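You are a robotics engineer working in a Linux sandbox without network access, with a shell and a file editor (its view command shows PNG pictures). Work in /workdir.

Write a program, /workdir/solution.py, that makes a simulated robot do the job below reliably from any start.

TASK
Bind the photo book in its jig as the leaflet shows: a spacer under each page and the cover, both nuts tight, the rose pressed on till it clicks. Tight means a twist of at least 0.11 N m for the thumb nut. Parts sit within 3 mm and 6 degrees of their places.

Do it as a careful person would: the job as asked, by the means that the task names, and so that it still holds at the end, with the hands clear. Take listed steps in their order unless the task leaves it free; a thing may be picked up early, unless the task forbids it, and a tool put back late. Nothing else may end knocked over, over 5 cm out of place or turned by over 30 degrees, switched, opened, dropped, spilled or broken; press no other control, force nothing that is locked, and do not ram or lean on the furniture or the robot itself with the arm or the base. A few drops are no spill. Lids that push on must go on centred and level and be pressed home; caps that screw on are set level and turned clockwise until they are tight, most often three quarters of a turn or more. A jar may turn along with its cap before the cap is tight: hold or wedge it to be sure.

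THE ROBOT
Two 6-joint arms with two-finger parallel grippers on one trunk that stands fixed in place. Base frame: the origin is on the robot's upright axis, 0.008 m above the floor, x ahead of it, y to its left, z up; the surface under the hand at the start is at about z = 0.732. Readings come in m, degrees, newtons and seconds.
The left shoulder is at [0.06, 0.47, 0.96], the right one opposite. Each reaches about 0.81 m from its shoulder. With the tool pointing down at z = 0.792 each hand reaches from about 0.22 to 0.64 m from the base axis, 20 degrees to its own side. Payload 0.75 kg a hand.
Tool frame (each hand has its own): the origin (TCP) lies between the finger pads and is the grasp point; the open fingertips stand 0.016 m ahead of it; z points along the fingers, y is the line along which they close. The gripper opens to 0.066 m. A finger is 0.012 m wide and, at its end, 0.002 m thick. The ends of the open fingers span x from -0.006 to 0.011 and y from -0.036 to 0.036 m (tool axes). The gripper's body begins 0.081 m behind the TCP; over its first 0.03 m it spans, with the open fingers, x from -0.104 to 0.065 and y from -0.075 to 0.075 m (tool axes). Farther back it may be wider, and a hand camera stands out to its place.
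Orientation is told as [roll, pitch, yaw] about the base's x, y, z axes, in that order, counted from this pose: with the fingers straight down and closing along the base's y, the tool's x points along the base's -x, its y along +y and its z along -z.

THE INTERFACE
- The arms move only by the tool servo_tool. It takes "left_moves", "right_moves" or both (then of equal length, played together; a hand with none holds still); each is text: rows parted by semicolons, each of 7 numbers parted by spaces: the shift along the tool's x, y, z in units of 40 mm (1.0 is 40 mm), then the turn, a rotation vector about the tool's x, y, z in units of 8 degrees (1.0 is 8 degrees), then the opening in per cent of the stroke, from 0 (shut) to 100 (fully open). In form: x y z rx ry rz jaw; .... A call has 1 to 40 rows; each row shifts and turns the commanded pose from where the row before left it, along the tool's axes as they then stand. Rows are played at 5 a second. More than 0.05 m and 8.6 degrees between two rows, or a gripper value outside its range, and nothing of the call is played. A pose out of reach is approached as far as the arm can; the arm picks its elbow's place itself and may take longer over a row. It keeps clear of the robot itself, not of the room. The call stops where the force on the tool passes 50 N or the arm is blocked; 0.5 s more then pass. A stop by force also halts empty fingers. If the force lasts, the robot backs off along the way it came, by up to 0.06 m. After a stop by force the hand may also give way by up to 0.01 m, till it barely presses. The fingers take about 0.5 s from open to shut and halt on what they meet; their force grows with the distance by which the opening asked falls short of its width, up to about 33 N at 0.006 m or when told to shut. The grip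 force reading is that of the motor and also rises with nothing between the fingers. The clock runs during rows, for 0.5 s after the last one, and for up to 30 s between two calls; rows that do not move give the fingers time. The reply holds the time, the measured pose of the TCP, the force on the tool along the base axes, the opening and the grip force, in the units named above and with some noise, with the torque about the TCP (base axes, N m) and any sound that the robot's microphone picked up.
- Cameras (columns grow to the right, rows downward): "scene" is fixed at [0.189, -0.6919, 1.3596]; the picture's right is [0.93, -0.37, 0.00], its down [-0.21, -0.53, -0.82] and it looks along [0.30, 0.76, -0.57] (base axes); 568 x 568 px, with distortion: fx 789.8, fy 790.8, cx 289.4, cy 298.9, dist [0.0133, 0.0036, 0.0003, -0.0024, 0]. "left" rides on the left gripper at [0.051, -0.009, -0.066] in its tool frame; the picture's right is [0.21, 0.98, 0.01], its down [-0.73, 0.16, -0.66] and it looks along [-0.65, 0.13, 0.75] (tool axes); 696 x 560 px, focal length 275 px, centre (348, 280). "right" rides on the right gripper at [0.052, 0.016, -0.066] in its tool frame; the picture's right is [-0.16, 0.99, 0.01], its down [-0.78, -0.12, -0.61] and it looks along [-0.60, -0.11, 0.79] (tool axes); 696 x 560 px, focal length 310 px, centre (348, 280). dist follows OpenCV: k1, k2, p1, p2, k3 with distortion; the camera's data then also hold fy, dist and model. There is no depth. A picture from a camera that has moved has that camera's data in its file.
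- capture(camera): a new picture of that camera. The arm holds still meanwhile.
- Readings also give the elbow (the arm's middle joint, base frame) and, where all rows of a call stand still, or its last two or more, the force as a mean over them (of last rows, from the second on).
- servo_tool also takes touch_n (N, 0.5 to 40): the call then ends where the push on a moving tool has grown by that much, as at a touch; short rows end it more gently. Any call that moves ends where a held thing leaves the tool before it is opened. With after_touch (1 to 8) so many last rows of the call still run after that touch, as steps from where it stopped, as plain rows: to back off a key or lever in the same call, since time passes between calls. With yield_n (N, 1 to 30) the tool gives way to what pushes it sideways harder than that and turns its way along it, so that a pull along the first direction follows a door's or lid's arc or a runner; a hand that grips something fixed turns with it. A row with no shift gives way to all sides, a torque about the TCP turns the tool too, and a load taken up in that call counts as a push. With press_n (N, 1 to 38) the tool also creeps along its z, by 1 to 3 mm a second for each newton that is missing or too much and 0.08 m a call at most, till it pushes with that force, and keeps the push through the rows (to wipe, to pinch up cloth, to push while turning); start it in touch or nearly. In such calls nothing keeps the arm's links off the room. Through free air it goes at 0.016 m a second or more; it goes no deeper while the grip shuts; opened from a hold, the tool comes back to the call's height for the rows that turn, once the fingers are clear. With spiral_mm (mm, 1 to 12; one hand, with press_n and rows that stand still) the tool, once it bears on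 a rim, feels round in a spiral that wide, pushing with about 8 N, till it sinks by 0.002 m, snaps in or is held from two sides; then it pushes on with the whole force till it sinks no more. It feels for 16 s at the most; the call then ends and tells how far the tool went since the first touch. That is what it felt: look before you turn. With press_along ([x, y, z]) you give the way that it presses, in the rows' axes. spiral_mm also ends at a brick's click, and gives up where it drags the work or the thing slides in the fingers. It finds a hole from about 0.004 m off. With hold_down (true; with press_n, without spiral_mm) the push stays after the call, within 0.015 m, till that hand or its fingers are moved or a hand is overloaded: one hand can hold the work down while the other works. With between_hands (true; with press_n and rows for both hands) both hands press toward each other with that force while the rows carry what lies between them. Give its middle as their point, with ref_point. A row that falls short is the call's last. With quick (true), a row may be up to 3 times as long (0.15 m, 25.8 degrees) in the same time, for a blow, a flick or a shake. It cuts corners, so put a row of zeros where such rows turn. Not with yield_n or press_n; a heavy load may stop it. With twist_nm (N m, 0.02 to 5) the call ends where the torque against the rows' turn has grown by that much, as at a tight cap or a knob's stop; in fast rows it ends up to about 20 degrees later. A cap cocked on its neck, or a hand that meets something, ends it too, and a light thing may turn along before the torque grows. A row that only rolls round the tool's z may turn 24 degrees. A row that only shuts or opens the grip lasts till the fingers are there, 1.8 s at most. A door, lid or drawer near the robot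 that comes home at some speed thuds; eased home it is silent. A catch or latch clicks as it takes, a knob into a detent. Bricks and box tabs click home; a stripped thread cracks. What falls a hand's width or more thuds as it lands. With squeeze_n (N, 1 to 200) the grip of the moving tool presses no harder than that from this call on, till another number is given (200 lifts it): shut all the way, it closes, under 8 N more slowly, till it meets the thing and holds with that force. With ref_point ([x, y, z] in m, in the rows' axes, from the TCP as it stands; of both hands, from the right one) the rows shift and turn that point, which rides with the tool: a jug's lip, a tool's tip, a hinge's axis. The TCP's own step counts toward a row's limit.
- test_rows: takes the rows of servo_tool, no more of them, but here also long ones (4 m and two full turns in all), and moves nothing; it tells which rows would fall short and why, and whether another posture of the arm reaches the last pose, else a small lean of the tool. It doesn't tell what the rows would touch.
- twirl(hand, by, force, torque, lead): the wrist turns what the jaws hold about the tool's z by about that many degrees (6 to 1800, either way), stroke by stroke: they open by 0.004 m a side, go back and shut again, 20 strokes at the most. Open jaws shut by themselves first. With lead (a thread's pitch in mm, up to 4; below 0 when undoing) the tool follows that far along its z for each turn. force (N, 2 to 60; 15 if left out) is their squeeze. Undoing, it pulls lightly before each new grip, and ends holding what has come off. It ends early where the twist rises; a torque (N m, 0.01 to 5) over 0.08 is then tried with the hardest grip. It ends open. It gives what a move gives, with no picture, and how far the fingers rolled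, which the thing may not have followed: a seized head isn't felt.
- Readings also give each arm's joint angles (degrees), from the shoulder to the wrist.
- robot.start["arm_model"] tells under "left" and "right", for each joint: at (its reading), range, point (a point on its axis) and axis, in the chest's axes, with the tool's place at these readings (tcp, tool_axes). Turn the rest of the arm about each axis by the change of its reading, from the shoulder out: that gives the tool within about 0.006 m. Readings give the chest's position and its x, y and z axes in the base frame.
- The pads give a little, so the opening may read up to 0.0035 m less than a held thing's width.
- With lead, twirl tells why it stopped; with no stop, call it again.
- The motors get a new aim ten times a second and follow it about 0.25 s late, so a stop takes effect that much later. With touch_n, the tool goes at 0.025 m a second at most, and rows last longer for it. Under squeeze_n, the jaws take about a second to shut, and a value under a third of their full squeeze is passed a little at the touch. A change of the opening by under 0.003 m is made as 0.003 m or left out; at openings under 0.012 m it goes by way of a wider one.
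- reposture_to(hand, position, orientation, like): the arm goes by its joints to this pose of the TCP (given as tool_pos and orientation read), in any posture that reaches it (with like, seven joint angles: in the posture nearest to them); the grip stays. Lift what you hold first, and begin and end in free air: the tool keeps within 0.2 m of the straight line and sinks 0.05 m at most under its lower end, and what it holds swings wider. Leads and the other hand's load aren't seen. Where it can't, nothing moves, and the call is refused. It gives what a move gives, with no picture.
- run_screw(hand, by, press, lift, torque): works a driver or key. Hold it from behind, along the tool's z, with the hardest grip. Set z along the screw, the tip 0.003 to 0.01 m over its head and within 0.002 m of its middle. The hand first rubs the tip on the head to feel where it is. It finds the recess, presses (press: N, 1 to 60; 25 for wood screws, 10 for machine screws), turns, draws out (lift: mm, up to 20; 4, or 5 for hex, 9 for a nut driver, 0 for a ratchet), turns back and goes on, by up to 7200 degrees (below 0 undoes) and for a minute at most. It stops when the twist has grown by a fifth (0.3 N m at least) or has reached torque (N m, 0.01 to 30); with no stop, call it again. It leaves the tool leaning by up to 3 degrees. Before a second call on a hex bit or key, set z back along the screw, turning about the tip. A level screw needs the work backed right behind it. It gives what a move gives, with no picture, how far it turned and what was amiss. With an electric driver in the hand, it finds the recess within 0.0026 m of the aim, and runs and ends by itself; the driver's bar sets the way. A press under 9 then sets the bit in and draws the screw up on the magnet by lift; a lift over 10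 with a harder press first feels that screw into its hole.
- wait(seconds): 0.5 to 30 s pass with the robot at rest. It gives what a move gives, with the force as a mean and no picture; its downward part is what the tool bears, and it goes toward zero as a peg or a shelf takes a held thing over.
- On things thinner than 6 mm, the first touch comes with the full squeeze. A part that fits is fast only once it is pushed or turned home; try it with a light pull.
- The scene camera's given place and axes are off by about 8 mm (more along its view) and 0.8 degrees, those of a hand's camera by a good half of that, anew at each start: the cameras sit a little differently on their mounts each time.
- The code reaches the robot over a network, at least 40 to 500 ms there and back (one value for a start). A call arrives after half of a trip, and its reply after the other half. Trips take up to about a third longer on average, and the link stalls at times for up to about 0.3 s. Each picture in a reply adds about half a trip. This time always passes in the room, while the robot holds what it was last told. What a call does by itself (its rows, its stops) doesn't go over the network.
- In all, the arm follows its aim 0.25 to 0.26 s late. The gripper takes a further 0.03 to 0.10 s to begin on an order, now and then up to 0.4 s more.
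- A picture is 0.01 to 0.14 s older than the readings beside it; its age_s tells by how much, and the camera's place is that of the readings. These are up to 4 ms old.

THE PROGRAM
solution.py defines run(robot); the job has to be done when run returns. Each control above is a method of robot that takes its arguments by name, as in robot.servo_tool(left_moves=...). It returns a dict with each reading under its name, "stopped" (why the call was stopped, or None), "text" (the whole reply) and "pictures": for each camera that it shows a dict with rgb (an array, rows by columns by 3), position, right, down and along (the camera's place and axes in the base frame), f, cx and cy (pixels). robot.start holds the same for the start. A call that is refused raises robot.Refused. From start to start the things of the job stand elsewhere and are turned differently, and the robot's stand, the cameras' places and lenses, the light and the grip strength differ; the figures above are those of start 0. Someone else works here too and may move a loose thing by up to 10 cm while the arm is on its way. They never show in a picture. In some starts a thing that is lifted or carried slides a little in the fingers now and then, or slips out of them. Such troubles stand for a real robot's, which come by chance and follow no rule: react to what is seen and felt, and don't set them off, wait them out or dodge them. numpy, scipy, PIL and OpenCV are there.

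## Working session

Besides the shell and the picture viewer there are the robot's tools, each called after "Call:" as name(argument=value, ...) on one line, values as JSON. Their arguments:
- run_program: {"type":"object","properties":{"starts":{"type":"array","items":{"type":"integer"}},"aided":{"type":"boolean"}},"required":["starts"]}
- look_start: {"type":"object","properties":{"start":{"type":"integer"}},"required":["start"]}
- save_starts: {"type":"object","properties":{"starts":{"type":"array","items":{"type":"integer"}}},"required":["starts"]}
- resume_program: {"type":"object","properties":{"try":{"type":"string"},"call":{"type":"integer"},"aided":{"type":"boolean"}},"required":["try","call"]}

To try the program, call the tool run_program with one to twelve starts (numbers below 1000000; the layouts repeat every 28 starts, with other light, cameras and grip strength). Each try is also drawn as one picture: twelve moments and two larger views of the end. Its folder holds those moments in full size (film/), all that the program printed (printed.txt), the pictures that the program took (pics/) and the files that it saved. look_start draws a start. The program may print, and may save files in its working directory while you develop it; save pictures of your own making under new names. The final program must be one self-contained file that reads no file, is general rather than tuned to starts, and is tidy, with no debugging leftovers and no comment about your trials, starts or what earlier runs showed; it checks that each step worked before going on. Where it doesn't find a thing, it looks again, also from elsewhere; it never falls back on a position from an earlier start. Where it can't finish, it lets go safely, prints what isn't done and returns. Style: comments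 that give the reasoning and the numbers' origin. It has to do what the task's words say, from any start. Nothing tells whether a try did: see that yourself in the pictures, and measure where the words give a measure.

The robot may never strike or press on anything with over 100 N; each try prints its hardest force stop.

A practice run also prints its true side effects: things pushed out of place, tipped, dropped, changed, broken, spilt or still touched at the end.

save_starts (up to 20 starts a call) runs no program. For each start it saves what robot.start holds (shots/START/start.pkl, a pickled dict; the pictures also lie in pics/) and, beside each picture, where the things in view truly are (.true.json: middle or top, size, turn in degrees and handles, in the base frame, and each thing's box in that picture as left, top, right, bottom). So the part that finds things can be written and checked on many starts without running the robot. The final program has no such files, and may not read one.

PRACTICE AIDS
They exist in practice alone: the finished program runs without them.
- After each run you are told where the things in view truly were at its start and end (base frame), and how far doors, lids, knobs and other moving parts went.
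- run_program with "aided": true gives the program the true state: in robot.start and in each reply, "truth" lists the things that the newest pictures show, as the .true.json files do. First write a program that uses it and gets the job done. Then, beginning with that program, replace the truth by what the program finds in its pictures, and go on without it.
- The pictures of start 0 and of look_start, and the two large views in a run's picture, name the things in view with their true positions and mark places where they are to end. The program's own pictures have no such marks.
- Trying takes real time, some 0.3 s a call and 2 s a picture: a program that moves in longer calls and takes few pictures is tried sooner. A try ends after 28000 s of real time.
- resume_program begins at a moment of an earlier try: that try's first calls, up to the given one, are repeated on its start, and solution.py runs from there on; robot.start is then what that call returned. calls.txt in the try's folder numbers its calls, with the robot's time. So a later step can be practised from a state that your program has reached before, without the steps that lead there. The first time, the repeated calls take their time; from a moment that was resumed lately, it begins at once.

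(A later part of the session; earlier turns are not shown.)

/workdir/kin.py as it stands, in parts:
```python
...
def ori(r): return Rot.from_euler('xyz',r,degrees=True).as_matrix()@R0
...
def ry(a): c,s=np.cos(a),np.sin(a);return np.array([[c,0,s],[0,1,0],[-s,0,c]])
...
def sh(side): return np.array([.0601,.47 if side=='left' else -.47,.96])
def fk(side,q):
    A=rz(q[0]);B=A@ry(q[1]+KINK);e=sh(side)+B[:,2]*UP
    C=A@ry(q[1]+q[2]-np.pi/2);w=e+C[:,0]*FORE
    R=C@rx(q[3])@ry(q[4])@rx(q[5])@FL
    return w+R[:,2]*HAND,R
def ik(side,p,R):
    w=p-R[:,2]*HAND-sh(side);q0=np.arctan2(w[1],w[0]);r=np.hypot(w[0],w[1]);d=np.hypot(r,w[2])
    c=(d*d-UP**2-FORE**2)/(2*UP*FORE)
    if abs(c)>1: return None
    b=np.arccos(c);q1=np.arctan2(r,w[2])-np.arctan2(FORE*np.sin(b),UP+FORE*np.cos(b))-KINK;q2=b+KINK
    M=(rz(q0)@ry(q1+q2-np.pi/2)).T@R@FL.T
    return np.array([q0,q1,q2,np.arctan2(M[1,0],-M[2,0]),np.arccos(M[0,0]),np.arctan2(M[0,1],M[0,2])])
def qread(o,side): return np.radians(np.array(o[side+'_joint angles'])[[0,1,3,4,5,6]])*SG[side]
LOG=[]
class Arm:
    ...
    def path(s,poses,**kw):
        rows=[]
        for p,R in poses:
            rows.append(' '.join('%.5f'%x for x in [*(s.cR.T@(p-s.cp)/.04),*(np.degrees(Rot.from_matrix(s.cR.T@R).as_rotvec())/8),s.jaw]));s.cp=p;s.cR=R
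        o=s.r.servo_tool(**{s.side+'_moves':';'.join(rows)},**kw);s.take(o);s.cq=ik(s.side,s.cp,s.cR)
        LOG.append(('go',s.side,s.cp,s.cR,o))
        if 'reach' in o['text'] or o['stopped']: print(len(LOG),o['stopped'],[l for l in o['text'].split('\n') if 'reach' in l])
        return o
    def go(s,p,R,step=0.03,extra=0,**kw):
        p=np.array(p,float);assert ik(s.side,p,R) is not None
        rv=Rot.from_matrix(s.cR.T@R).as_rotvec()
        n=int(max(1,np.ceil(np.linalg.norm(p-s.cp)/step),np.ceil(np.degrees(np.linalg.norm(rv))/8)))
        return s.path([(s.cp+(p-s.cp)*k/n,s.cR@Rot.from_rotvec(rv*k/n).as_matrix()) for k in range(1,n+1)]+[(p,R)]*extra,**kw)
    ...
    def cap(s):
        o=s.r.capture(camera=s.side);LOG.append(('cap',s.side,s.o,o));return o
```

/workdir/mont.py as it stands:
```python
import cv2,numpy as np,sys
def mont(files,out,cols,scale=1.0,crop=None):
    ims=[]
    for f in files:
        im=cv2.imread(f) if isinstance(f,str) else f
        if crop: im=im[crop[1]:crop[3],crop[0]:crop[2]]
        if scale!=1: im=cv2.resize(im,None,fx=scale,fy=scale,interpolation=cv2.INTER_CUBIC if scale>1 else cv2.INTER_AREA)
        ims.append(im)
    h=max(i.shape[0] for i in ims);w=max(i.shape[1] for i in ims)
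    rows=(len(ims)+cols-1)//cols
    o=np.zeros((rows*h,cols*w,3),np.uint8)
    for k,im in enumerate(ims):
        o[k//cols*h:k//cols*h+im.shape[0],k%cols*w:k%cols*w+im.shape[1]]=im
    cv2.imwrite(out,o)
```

View /workdir/v/a.png

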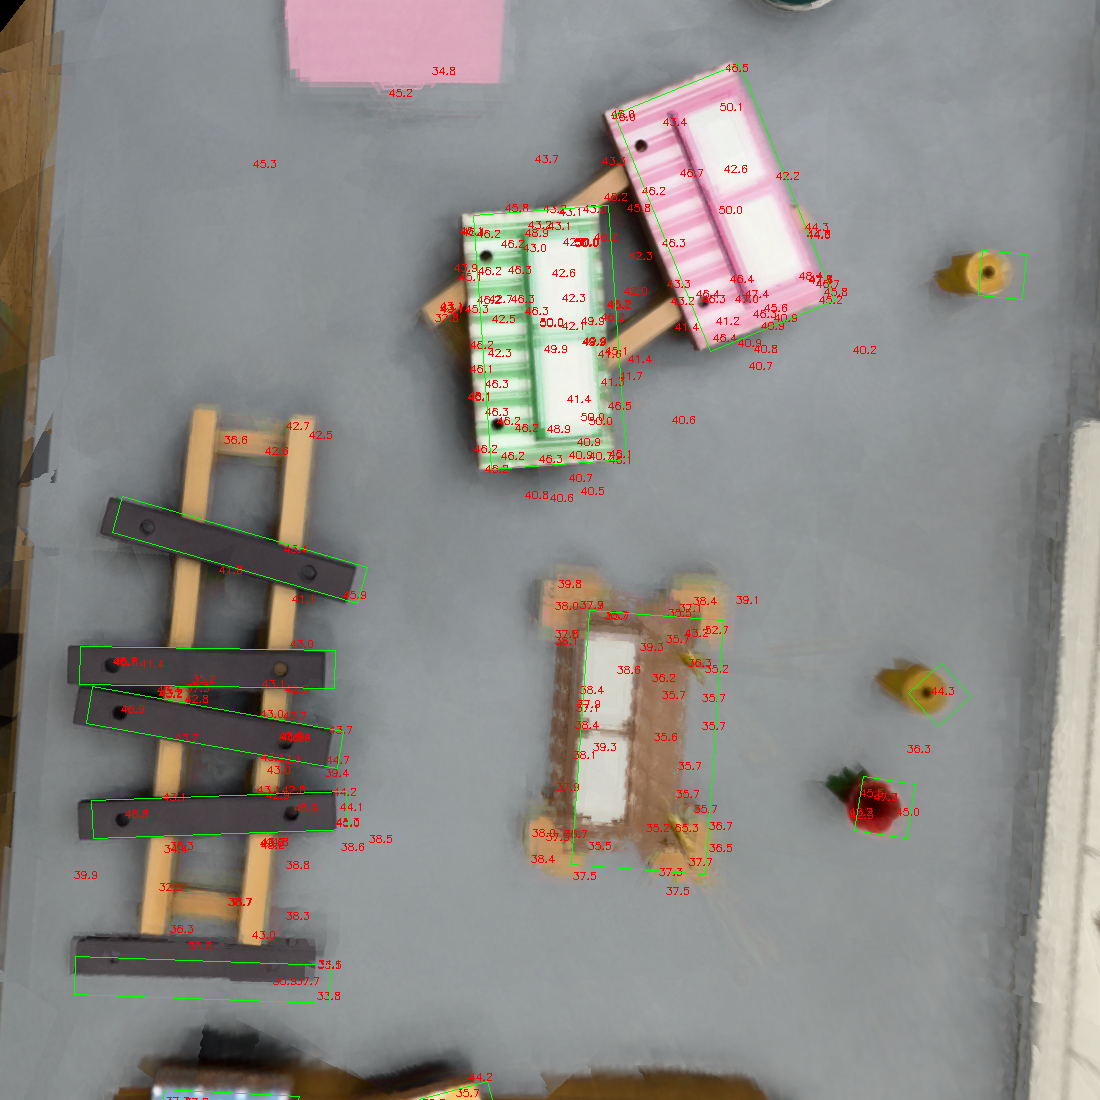

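```bash
cd /workdir; cat > exp2.py <<'E'
def tilt(yaw,t): return ori([0,0,yaw])@ry(np.radians(t))
def okq(q): return q is not None and q[1]<np.radians(62) and q[2]>np.radians(28) and np.radians(15)<q[4]<np.radians(118) and abs(q[5])<np.radians(168)
def movej(a,q):
    n=1
    while True:
        P=[fk(a.side,a.cq+(q-a.cq)*k/n) for k in range(n+1)]
        if all(np.linalg.norm(x[0]-y[0])<.035 and Rot.from_matrix(x[1].T@y[1]).magnitude()<.14 for x,y in zip(P,P[1:])): break
        n+=1
    P=P[1:]+[P[-1]]
    for k in range(0,len(P),40): a.path(P[k:k+40])
def to(a,p,y,t):
    q=ik(a.side,np.array(p),tilt(y,t));assert okq(q),(p,y,t);movej(a,q)
def view(side,aim,yaw,t,h):
    R=tilt(yaw,t);d=R@np.array([-.3,0,1.]);c=np.array([*aim,.74])+d*h/d[2];p=c-R@[.051,0,-.067]
    p[0]=min(p[0],.47)
    for k in range(30):
        q=ik(side,p,R)
        if okq(q): return q
        v=sh(side)-p;v[2]=0;p=p+.01*v/np.linalg.norm(v)
VIEWS=[(.42,.05,20,5,.32),(.45,.18,-10,10,.28),(.45,.05,-50,25,.2),(.5,.1,-105,25,.26),(.36,.05,-90,5,.18),(.33,.2,20,25,.26),(.42,.05,50,0,.18),(.42,.15,100,25,.2),(.35,.05,150,5,.2),(.5,.15,170,25,.24)]
def survey(a):
    s=1 if a.side=='left' else -1
    for x,y,yaw,t,h in VIEWS:
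        movej(a,view(a.side,(x,s*y),-s*yaw,t,h));a.cap()
def park(a):
    s=1 if a.side=='left' else -1
    to(a,[.3,s*.45,1.0],0,0)
E
cat > exp2r.py <<'E'
def run(robot):
    b=Arm(robot,'left');a=Arm(robot,'right');park(b);survey(a)
    for p,y,t in [([.44,-.195,.79],86,30),([.44,-.195,.775],-94,30),([.44,-.195,.785],0,0),([.44,-.195,.785],170,10),([.316,-.11,.80],120,0),([.316,-.11,.775],16,30),([.316,-.11,.80],-70,0),([.40,-.08,.84],-70,20),([.479,-.033,.81],-86,30),([.479,-.04,.815],150,30),([.43,-.04,.82],20,-10),([.43,-.04,.79],0,-20),([.45,-.06,.83],0,-20),([.56,-.08,.82],30,-30),([.57,-.06,.775],50,-35),([.56,-.08,.82],30,-30),([.55,-.1,.82],-120,30),([.55,-.06,.785],-120,32),([.5,-.1,.85],-120,30),([.35,-.35,.85],0,20),([.35,-.35,.78],0,20)]:
        to(a,p,y,t);a.cap()
    for j in (82,50,24,0,100):
        a.jaw=j;a.path([(a.cp,a.cR)]*2);a.cap()
    to(a,[.4,-.2,.86],0,20);to(a,[0.47,-0.04,0.83],-86,25)
    for k in range(8): a.path([(a.cp,a.cR)]);print('still',(a.p-a.cp)*1000)
    for k in range(20): a.path([(a.cp+[.0002,0,0],a.cR)]);print('tiny',(a.p-a.cp)*1000)
    for k in range(20): a.go(a.cp+[-.001,0,0],a.cR,step=.00026,extra=2);print('slow',(a.p-a.cp)*1000)
    park(a);survey(b)
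    for p,y,t in [([.508,.168,.80],150,30),([.508,.168,.78],90,25),([.508,.168,.785],-8,0),([.508,.168,.785],-90,-15),([.40,.16,.79],75,30),([.31,.16,.79],93,30),([.35,.14,.9],-90,-20),([.35,.13,.93],-90,-53)]:
        to(b,p,y,t);b.cap()
    for y in (0,30,60,90,135,180):
        to(a,[.35,-.06,.86],y,0);b.cap();LOG.append(('other',a.o))
    pickle.dump(LOG,open('log.pkl','wb'))
E
cat kin.py exp2.py exp2r.py > solution.py; cat > fake.py <<'E'
import solution as S,pickle,numpy as np
class F:
    start=pickle.load(open('shots/0/start.pkl','rb'))
    def servo_tool(s,**k): return s.start
    def capture(s,**k): return {}
pickle.dump=lambda *a:0
S.print=lambda *a:0
S.run(F())
for x,y,yaw,t,h in S.VIEWS:
    q=S.view('right',(x,-y),yaw,t,h);print(np.degrees(q).round(),S.fk('right',q)[0].round(3))
E
python3 fake.py
```

```text
Traceback (most recent call last):
  File "/workdir/fake.py", line 8, in <module>
    S.run(F())
    ~~~~~^^^^^
  File "/workdir/solution.py", line 87, in run
    to(b,p,y,t);b.cap()
    ~~^^^^^^^^^
  File "/workdir/solution.py", line 59, in to
    q=ik(a.side,np.array(p),tilt(y,t));assert okq(q),(p,y,t);movej(a,q)
                                              ~~~^^^
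AssertionError: ([0.508, 0.168, 0.8], 150, 30)
```

```bash
cd /workdir; sed -i 's/\[.508,.168,.80\],150,30/[.508,.168,.80],125,30/' exp2r.py; cat kin.py exp2.py exp2r.py > solution.py; python3 fake.py
```

```text
[ 50.  45.  33.   3. 106.  30.] [ 0.4   -0.057  0.989]
[33. 34. 63.  7. 91. 43.] [ 0.456 -0.181  0.945]
[35. 51. 52. 25. 81. 80.] [ 0.47  -0.086  0.858]
[ 31.  24.  88.  22.  52. 125.] [ 0.47  -0.154  0.918]
[ 53.  35.  79.   3.  62. 141.] [ 0.36  -0.058  0.849]
[ 38.  35.  69.   8. 100.  18.] [ 0.382 -0.181  0.918]
[49. 46. 57.  0. 76. -1.] [ 0.418 -0.052  0.853]
[ 53.  50.  52. -18.  95. -46.] [ 0.412 -0.104  0.858]
[ 58.  36.  73.  -5.  71. -91.] [ 0.347 -0.048  0.869]
[  48.   26.   88.  -26.   55. -108.] [ 0.448 -0.141  0.898]
```

```bash
cd /workdir; python3 - <<'E'
s=open('exp2.py').read()
s=s.replace("for k in range(n+1)]\n","for k in range(n+1)]\n        for k,(p,R) in enumerate(P): p[2]=max(p[2],P[0][0][2]+(P[-1][0][2]-P[0][0][2])*k/n)\n")
open('exp2.py','w').write(s)
E
cat kin.py exp2.py exp2r.py > solution.py; python3 fake.py | tail -1
```

```text
[  48.   26.   88.  -26.   55. -108.] [ 0.448 -0.141  0.898]
```

Call:
run_program(starts=[0], aided=true)

```text
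start 0: the program ran to its end; ended at 299 s after 172 calls; force stops 0; side effects: none; picture: runs/005_start0/film.png
truly, at the start (base frame, m): spacer strip middle [0.301, 0.062, 0.733], turned 2.0 degrees; book page middle [0.51, -0.247, 0.745], turned 68.0 degrees; spacer strip middle [0.308, -0.004, 0.744], turned -2.0 degrees; book page middle [0.31, 0.158, 0.744], turned 93.0 degrees; spacer strip middle [0.306, -0.039, 0.744], turned 10.0 degrees; book page middle [0.402, 0.159, 0.744], turned -105.0 degrees; spacer strip middle [0.303, -0.063, 0.744], turned 1.0 degrees; book page middle [0.44, -0.195, 0.745], turned 86.0 degrees; spacer strip middle [0.316, -0.11, 0.744], turned 16.0 degrees; book cover middle [0.508, 0.168, 0.742], turned -8.0 degrees; thumb nut middle [0.596, -0.052, 0.737], turned -133.0 degrees; thumb nut middle [0.621, -0.22, 0.737], turned -175.0 degrees; rose button middle [0.574, -0.007, 0.739], turned -81.0 degrees; rose pot middle [0.457, 0.376, 0.746], turned -96.0 degrees; rose pot middle [0.398, 0.32, 0.746], turned -50.0 degrees; chimney middle [0.419, 0.402, 0.748], turned -111.0 degrees
truly, at the end (base frame, m): spacer strip middle [0.301, 0.062, 0.733], turned 2.0 degrees; book page middle [0.51, -0.247, 0.745], turned 68.0 degrees; spacer strip middle [0.308, -0.004, 0.744], turned -2.0 degrees; book page middle [0.31, 0.158, 0.744], turned 93.0 degrees; spacer strip middle [0.306, -0.039, 0.744], turned 10.0 degrees; book page middle [0.402, 0.159, 0.744], turned -105.0 degrees; spacer strip middle [0.303, -0.063, 0.744], turned 1.0 degrees; book page middle [0.44, -0.195, 0.745], turned 86.0 degrees; spacer strip middle [0.316, -0.11, 0.744], turned 16.0 degrees; book cover middle [0.508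, 0.168, 0.742], turned -8.0 degrees; thumb nut middle [0.596, -0.052, 0.737], turned -133.0 degrees; thumb nut middle [0.621, -0.22, 0.737], turned -175.0 degrees; rose button middle [0.574, -0.007, 0.739], turned -81.0 degrees; board rest middle [0.315, -0.059, 0.737], turned 6.0 degrees; book back board middle [0.479, -0.033, 0.753], turned -86.0 degrees; board rest middle [0.402, 0.159, 0.736], turned -89.0 degrees
truly, parts that move: pink mailer left inner wall turns from 90 (shut) to 0 (open) degrees: -0 at the start, -0 to -0 on the way, -0 at the end; pink mailer left wall top turns from 90 (shut) to 0 (open) degrees: -0 at the start, -0 to -0 on the way, -0 at the end; pink mailer left outer wall turns from 90 (shut) to 0 (open) degrees: -0 at the start, -0 to -0 on the way, -0 at the end; pink mailer left front ear turns from 90 (shut) to 0 (open) degrees: -0 at the start, -0 to -0 on the way, -0 at the end; pink mailer front wall turns from 90 (shut) to 0 (open) degrees: 0 at the start, 0 to 0 on the way, 0 at the end
still [ 2.5 -1.5  1.1]
still [ 2.5 -1.5  1.1]
still [ 2.5 -1.5  1.1]
still [ 2.5 -1.5  1.1]
still [ 2.5 -1.5  1.1]
still [ 2.5 -1.5  1.1]
still [ 2.5 -1.5  1.1]
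still [ 2.5 -1.5  1.1]
tiny [ 2.3 -1.5  1.1]
tiny [ 2.1 -1.5  1.1]
tiny [ 1.9 -1.5  1.1]
tiny [ 1.7 -1.5  1.1]
tiny [ 1.5 -1.5  1.1]
tiny [ 1.3 -1.5  1.1]
tiny [ 1.1 -1.5  1.1]
tiny [ 1.6 -1.   1.7]
tiny [ 1.4 -1.   1.5]
tiny [ 1.2 -1.   1.5]
tiny [ 1.  -1.   1.5]
tiny [ 1.4 -0.1  2.4]
tiny [ 1.2 -0.1  2.4]
tiny [ 1.  -0.1  2.4]
tiny [1.2 0.4 2.5]
tiny [1.  0.4 2.5]
tiny [0.8 0.4 2.5]
tiny [0.6 0.4 2.5]
tiny [0.4 0.4 2.5]
tiny [0.2 0.4 2.5]
slow [1.2 0.4 2.5]
slow [2.4 0.4 2.4]
slow [2.9 0.2 1.6]
slow [3.9 0.2 1.6]
slow [ 3.2 -0.4 -1.1]
slow [ 4.2 -0.4 -1.1]
slow [ 3.7 -1.  -3.9]
slow [ 4.7 -0.9 -4. ]
slow [ 4.4 -0.7 -5.3]
slow [ 4.1 -1.6 -7.7]
slow [ 3.5 -1.9 -9.7]
slow [  2.7  -2.2 -11.8]
slow [  3.7  -2.2 -11.8]
slow [  4.   -2.5 -13. ]
slow [  3.9  -3.4 -13.9]
slow [  4.4  -3.2 -13.8]
slow [  3.6  -3.1 -14. ]
slow [  4.   -3.  -13.9]
slow [  3.6  -2.7 -13.3]
slow [  4.6  -2.7 -13.3]
```

```bash
cd /workdir; python3 -c "
from kin import *
from mont import *
np.set_printoptions(suppress=True,linewidth=200,precision=2)
A=pickle.load(open('runs/005_start0/log.pkl','rb'))
L=[l for l in A if l[0]=='go' and l[1]=='right']
C=np.degrees([ik('right',l[2],l[3]) for l in L]);M=np.degrees([qread(l[4],'right') for l in L])
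k0=[k for k,l in enumerate(L) if np.allclose(l[2],[.47,-.04,.83],atol=1e-5)][-1]
for k in range(k0,k0+41): print(L[k][4]['t'],C[k]-C[k0],M[k]-M[k0],L[k][4]['right_contact_force'],L[k][4]['right_torque'])
Cp=[l for l in A if l[0]=='cap'];im=lambda i:Cp[i][3]['pictures'][Cp[i][1]]['rgb'][...,::-1]
print(len(Cp))
mont([im(i) for i in (11,13,15,18,19,21)],'v/a.png',3)
mont([im(i) for i in (24,27,33,47,49,50)],'v/b.png',3)
mont([np.ascontiguousarray((255*(im(i)[::-1,::-1]/255)**.5).astype(np.uint8)) for i in range(54,60)],'v/c.png',3,.8)
"
```

```text
170.9 [0. 0. 0. 0. 0. 0.] [0. 0. 0. 0. 0. 0.] [1.3, 0.5, 2.2] [-0.08, 0.11, 0.08]
173.0 [ 0.07 -0.17  0.33  0.03 -0.17 -0.01] [ 0.1  0.   0.5  0.  -0.2  0. ] [7.5, 6.2, 0.3] [-0.15, 0.2, 0.11]
175.2 [ 0.14 -0.34  0.65  0.06 -0.34 -0.02] [ 0.1  0.   0.5  0.  -0.2  0. ] [7.5, 5.8, 1.0] [-0.21, 0.2, 0.15]
177.3 [ 0.2  -0.5   0.97  0.09 -0.5  -0.03] [ 0.2  0.   1.   0.  -0.5  0. ] [9.6, 7.8, -0.8] [-0.21, 0.17, 0.16]
179.5 [ 0.27 -0.67  1.29  0.12 -0.67 -0.03] [ 0.2  0.   1.   0.  -0.6  0. ] [11.0, 7.6, -1.1] [-0.19, 0.16, 0.17]
181.6 [ 0.34 -0.83  1.61  0.15 -0.84 -0.04] [ 0.3  0.   1.2  0.1 -0.7  0. ] [10.9, 8.3, -1.2] [-0.21, 0.19, 0.11]
183.8 [ 0.41 -0.99  1.92  0.18 -1.   -0.05] [ 0.3  0.   1.6  0.1 -0.9  0. ] [12.3, 9.5, -1.6] [-0.22, 0.15, 0.11]
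185.9 [ 0.48 -1.16  2.23  0.21 -1.16 -0.05] [ 0.4  0.   2.   0.1 -1.1  0. ] [14.3, 10.8, -3.5] [-0.21, 0.16, 0.13]
188.0 [ 0.55 -1.32  2.55  0.24 -1.33 -0.06] [ 0.5  0.   2.4  0.2 -1.3  0. ] [16.7, 11.9, -4.0] [-0.24, 0.19, 0.12]
190.1 [ 0.62 -1.48  2.86  0.27 -1.49 -0.06] [ 0.5  0.   2.4  0.2 -1.3  0. ] [15.1, 11.9, -4.3] [-0.22, 0.14, 0.15]
192.2 [ 0.69 -1.64  3.16  0.29 -1.65 -0.07] [ 0.5  0.1  2.7  0.2 -1.4  0. ] [17.3, 14.1, -6.1] [-0.18, 0.16, 0.15]
194.4 [ 0.76 -1.8   3.47  0.32 -1.81 -0.07] [ 0.5 -0.1  3.1  0.3 -1.6 -0.1] [16.6, 14.7, -5.6] [-0.21, 0.17, 0.11]
196.5 [ 0.83 -1.95  3.77  0.35 -1.97 -0.07] [ 0.6 -0.2  3.2  0.3 -1.7 -0.1] [17.6, 13.8, -5.9] [-0.22, 0.17, 0.14]
198.6 [ 0.9  -2.11  4.07  0.38 -2.13 -0.07] [ 0.7 -0.4  3.7  0.3 -1.9 -0.1] [16.6, 13.5, -5.9] [-0.2, 0.17, 0.13]
200.7 [ 0.97 -2.27  4.37  0.41 -2.29 -0.08] [ 0.7 -0.5  3.9  0.3 -2.  -0.1] [16.0, 14.9, -5.3] [-0.21, 0.14, 0.15]
202.9 [ 1.04 -2.42  4.67  0.44 -2.44 -0.08] [ 0.9 -0.7  4.2  0.3 -2.2 -0.1] [16.7, 13.9, -6.1] [-0.22, 0.15, 0.15]
205.0 [ 1.11 -2.58  4.97  0.47 -2.6  -0.08] [ 0.9 -0.7  4.2  0.3 -2.2 -0.1] [17.1, 14.1, -5.6] [-0.21, 0.15, 0.17]
209.3 [ -34.98  -68.54   59.2   -24.41   22.06 -109.49] [ -35.4  -68.1   60.1  -23.4   20.6 -110.3] [10.0, 0.6, 1.2] [0.14, -0.27, -0.02]
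285.1 [ 14.99 -11.8   12.08 -24.41  12.44 -59.51] [ 14.9 -12.5  13.  -24.4  12.2 -60.2] [-8.2, -10.7, 1.3] [-0.17, 0.25, -0.05]
287.6 [ 14.99 -11.8   12.08 -24.41  12.44 -89.51] [ 14.8 -12.5  13.  -24.6  11.8 -89.8] [-3.5, -3.4, 2.3] [-0.09, 0.0, 0.02]
290.1 [  14.99  -11.8    12.08  -24.41   12.44 -119.51] [  14.8  -12.4   13.   -24.4   11.9 -120.1] [-7.2, -8.6, 0.9] [0.09, -0.23, 0.02]
292.6 [  14.99  -11.8    12.08  -24.41   12.44 -149.51] [  14.8  -12.4   13.   -24.6   11.9 -149.5] [-4.1, -4.7, 2.2] [-0.15, 0.22, -0.07]
295.5 [  14.99  -11.8    12.08  -24.41   12.44 -194.51] [  14.8  -12.4   13.   -24.4   11.7 -195.1] [-1.5, -2.5, 1.3] [-0.11, -0.09, 0.02]
298.4 [  14.99  -11.8    12.08  -24.41   12.44 -239.51] [  14.7  -12.4   13.   -24.5   11.6 -239.6] [2.1, 1.7, 2.8] [-0.16, 0.23, -0.05]Traceback (most recent call last):
  File "<string>", line 9, in <module>
    for k in range(k0,k0+41): print(L[k][4]['t'],C[k]-C[k0],M[k]-M[k0],L[k][4]['right_contact_force'],L[k][4]['right_torque'])
                                    ~^^^
IndexError: list index out of range
```

View /workdir/v/a.png

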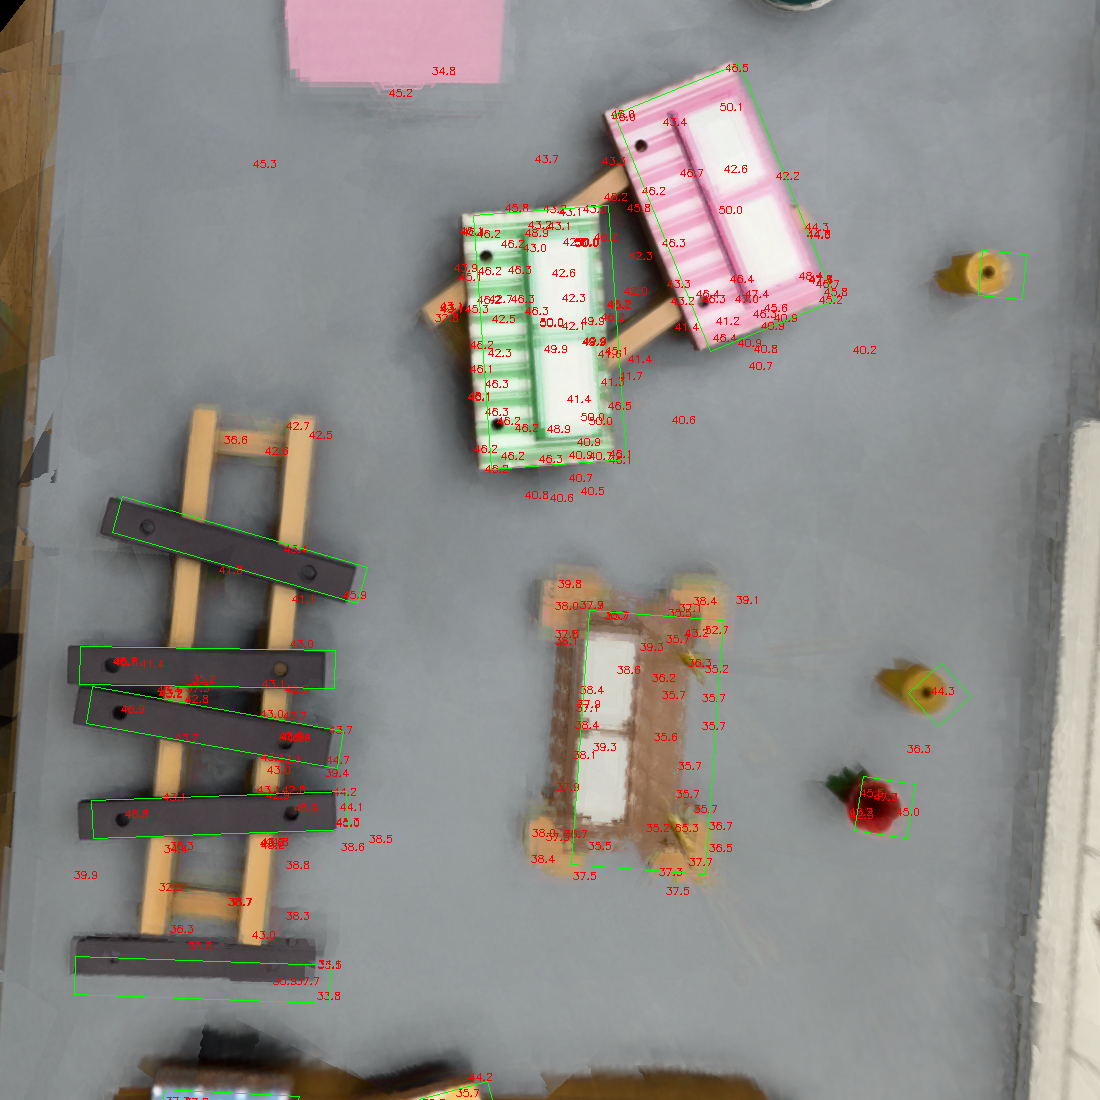

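View /workdir/v/b.png

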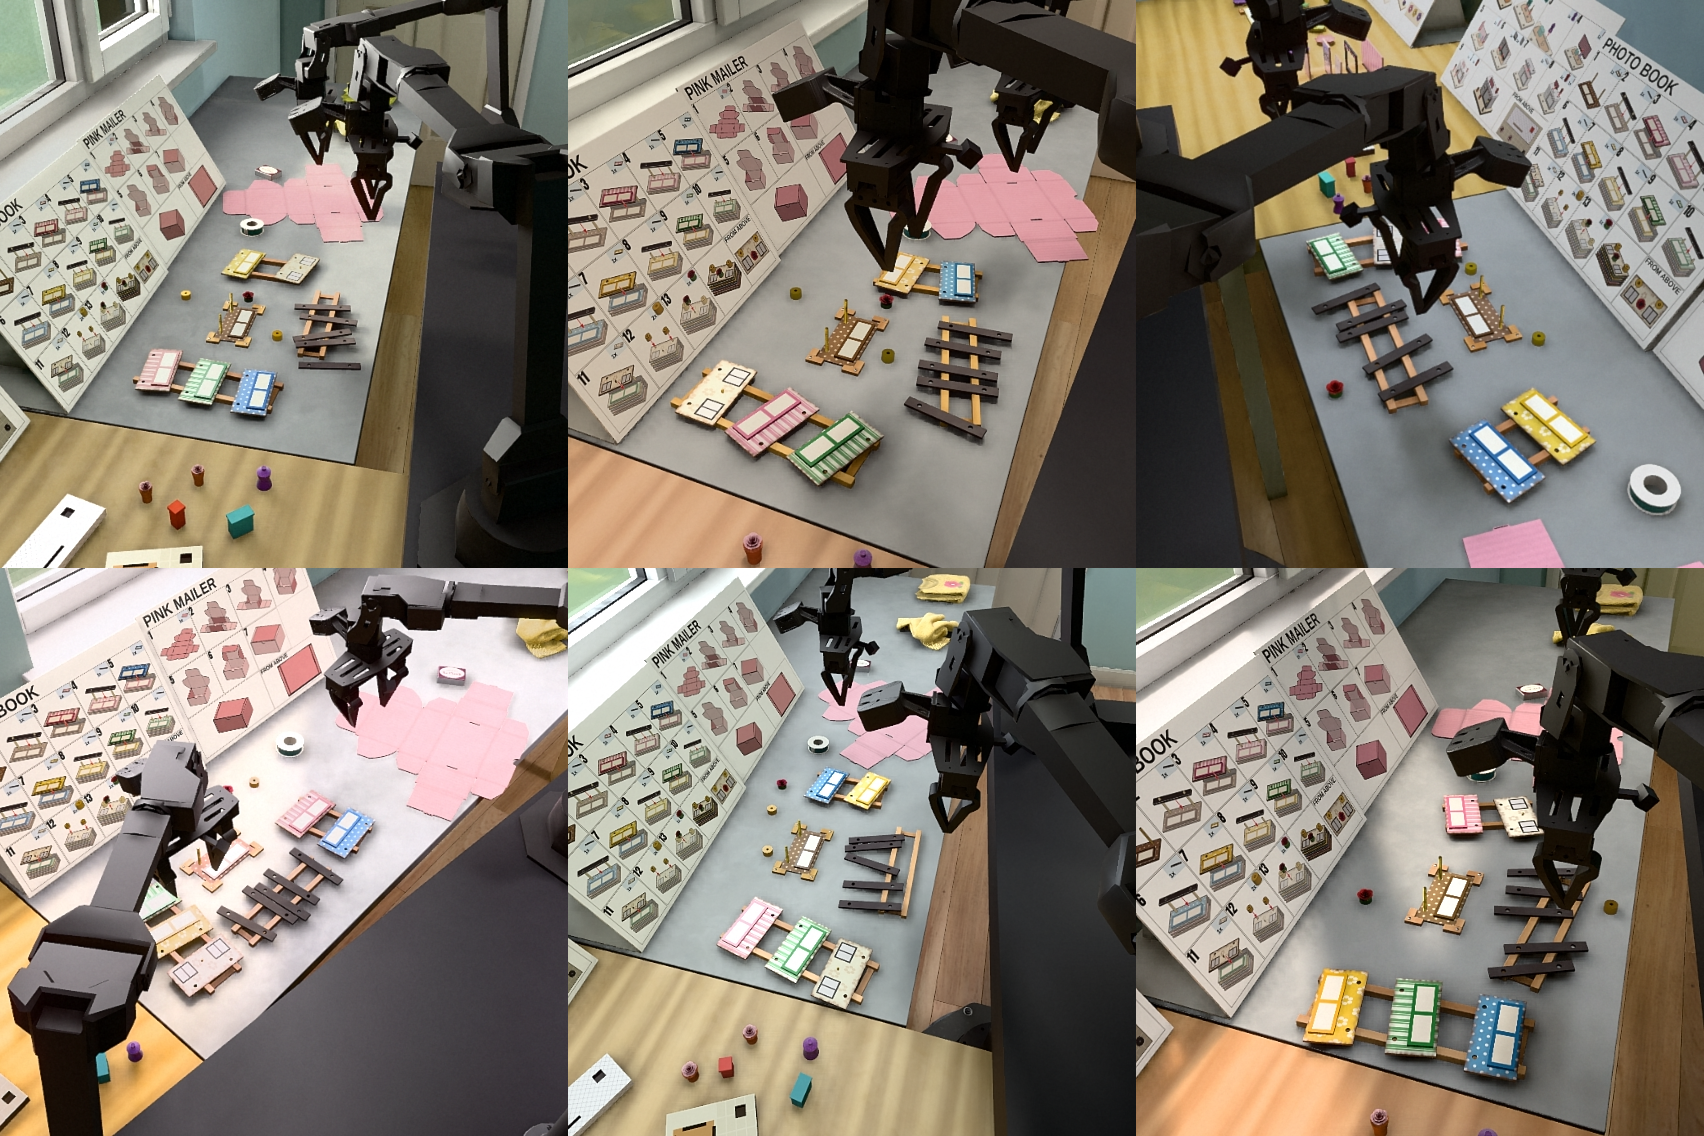

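View /workdir/v/c.png

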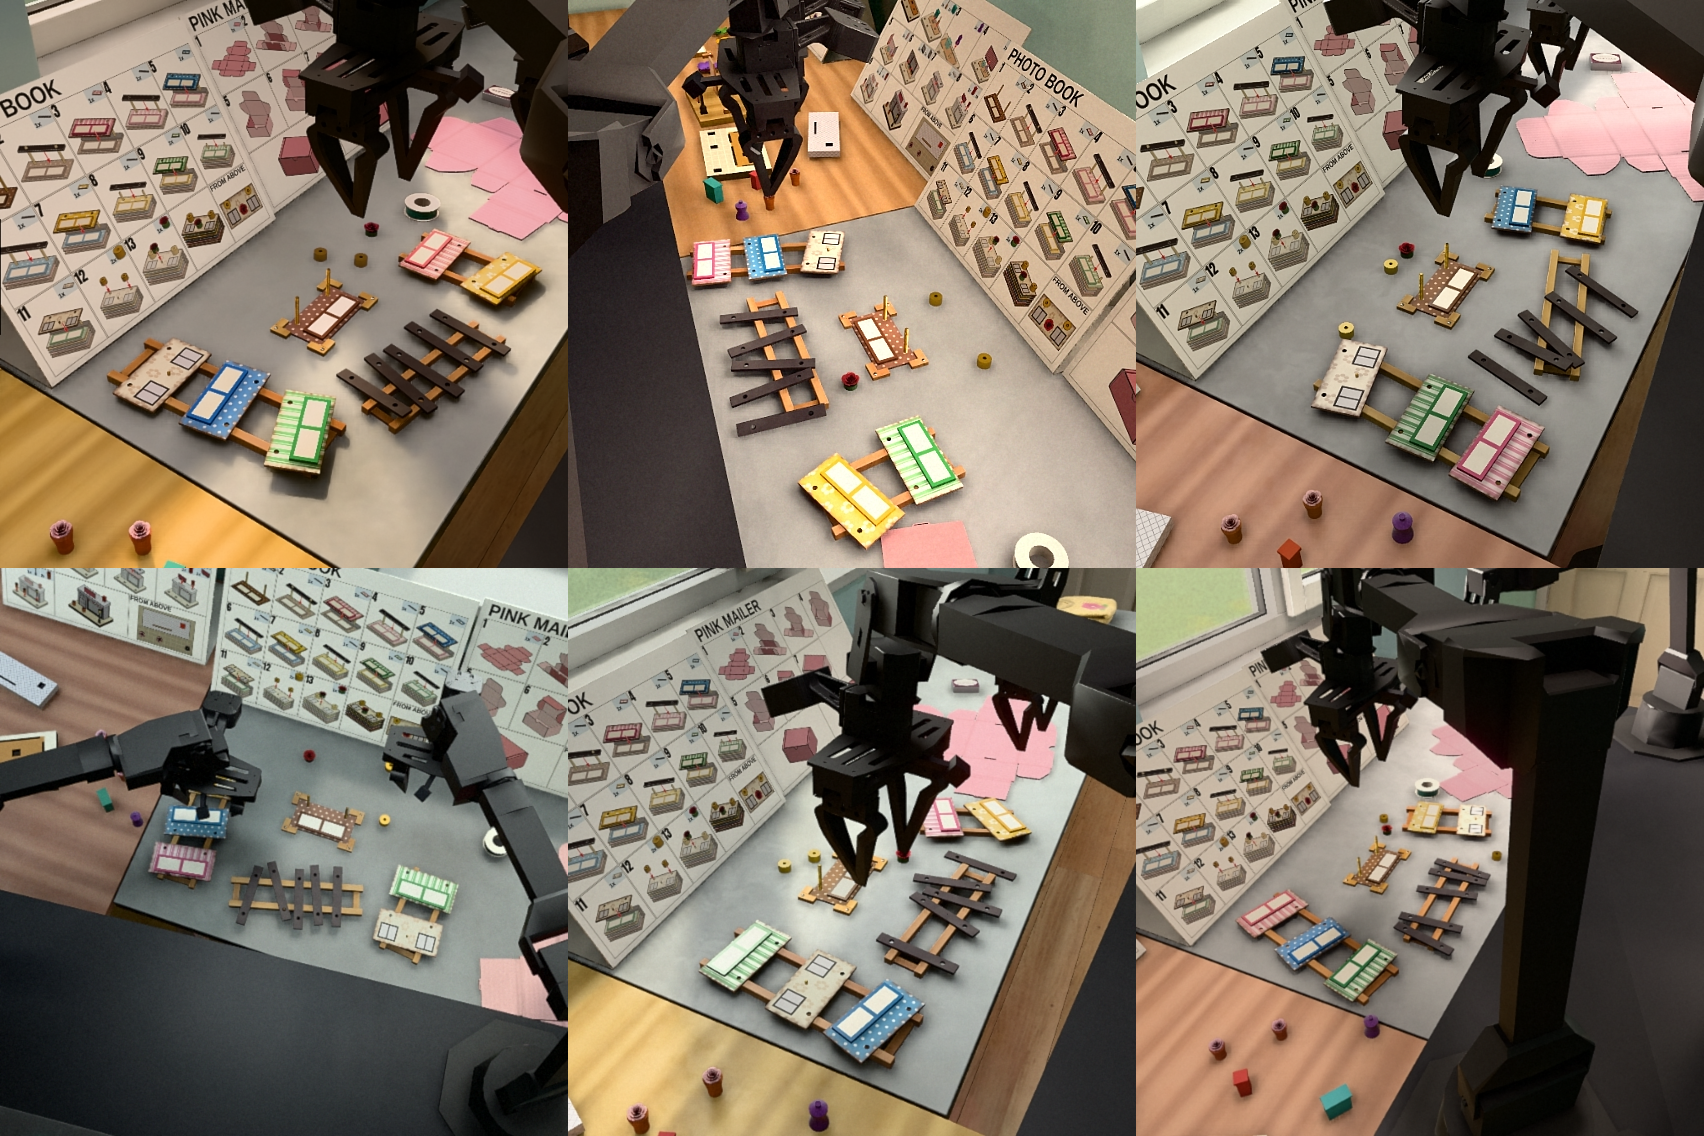

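```bash
cd /workdir; rm v/*.png; python3 -c "
from kin import *
from mont import *
A=pickle.load(open('runs/005_start0/log.pkl','rb'))
Cp=[l for l in A if l[0]=='cap'];im=lambda i:Cp[i][3]['pictures'][Cp[i][1]]['rgb'][...,::-1]
print(len(Cp))
mont([im(i) for i in (11,13,15,19,21,24,27,33,47)],'v/a.png',3,crop=(90,0,610,440))
mont([np.ascontiguousarray((255*(im(i)[::-1,::-1]/255)**.5).astype(np.uint8)) for i in (54,57,59)],'v/c.png',3,1,crop=(130,0,560,420))
"
```

```text
60
```

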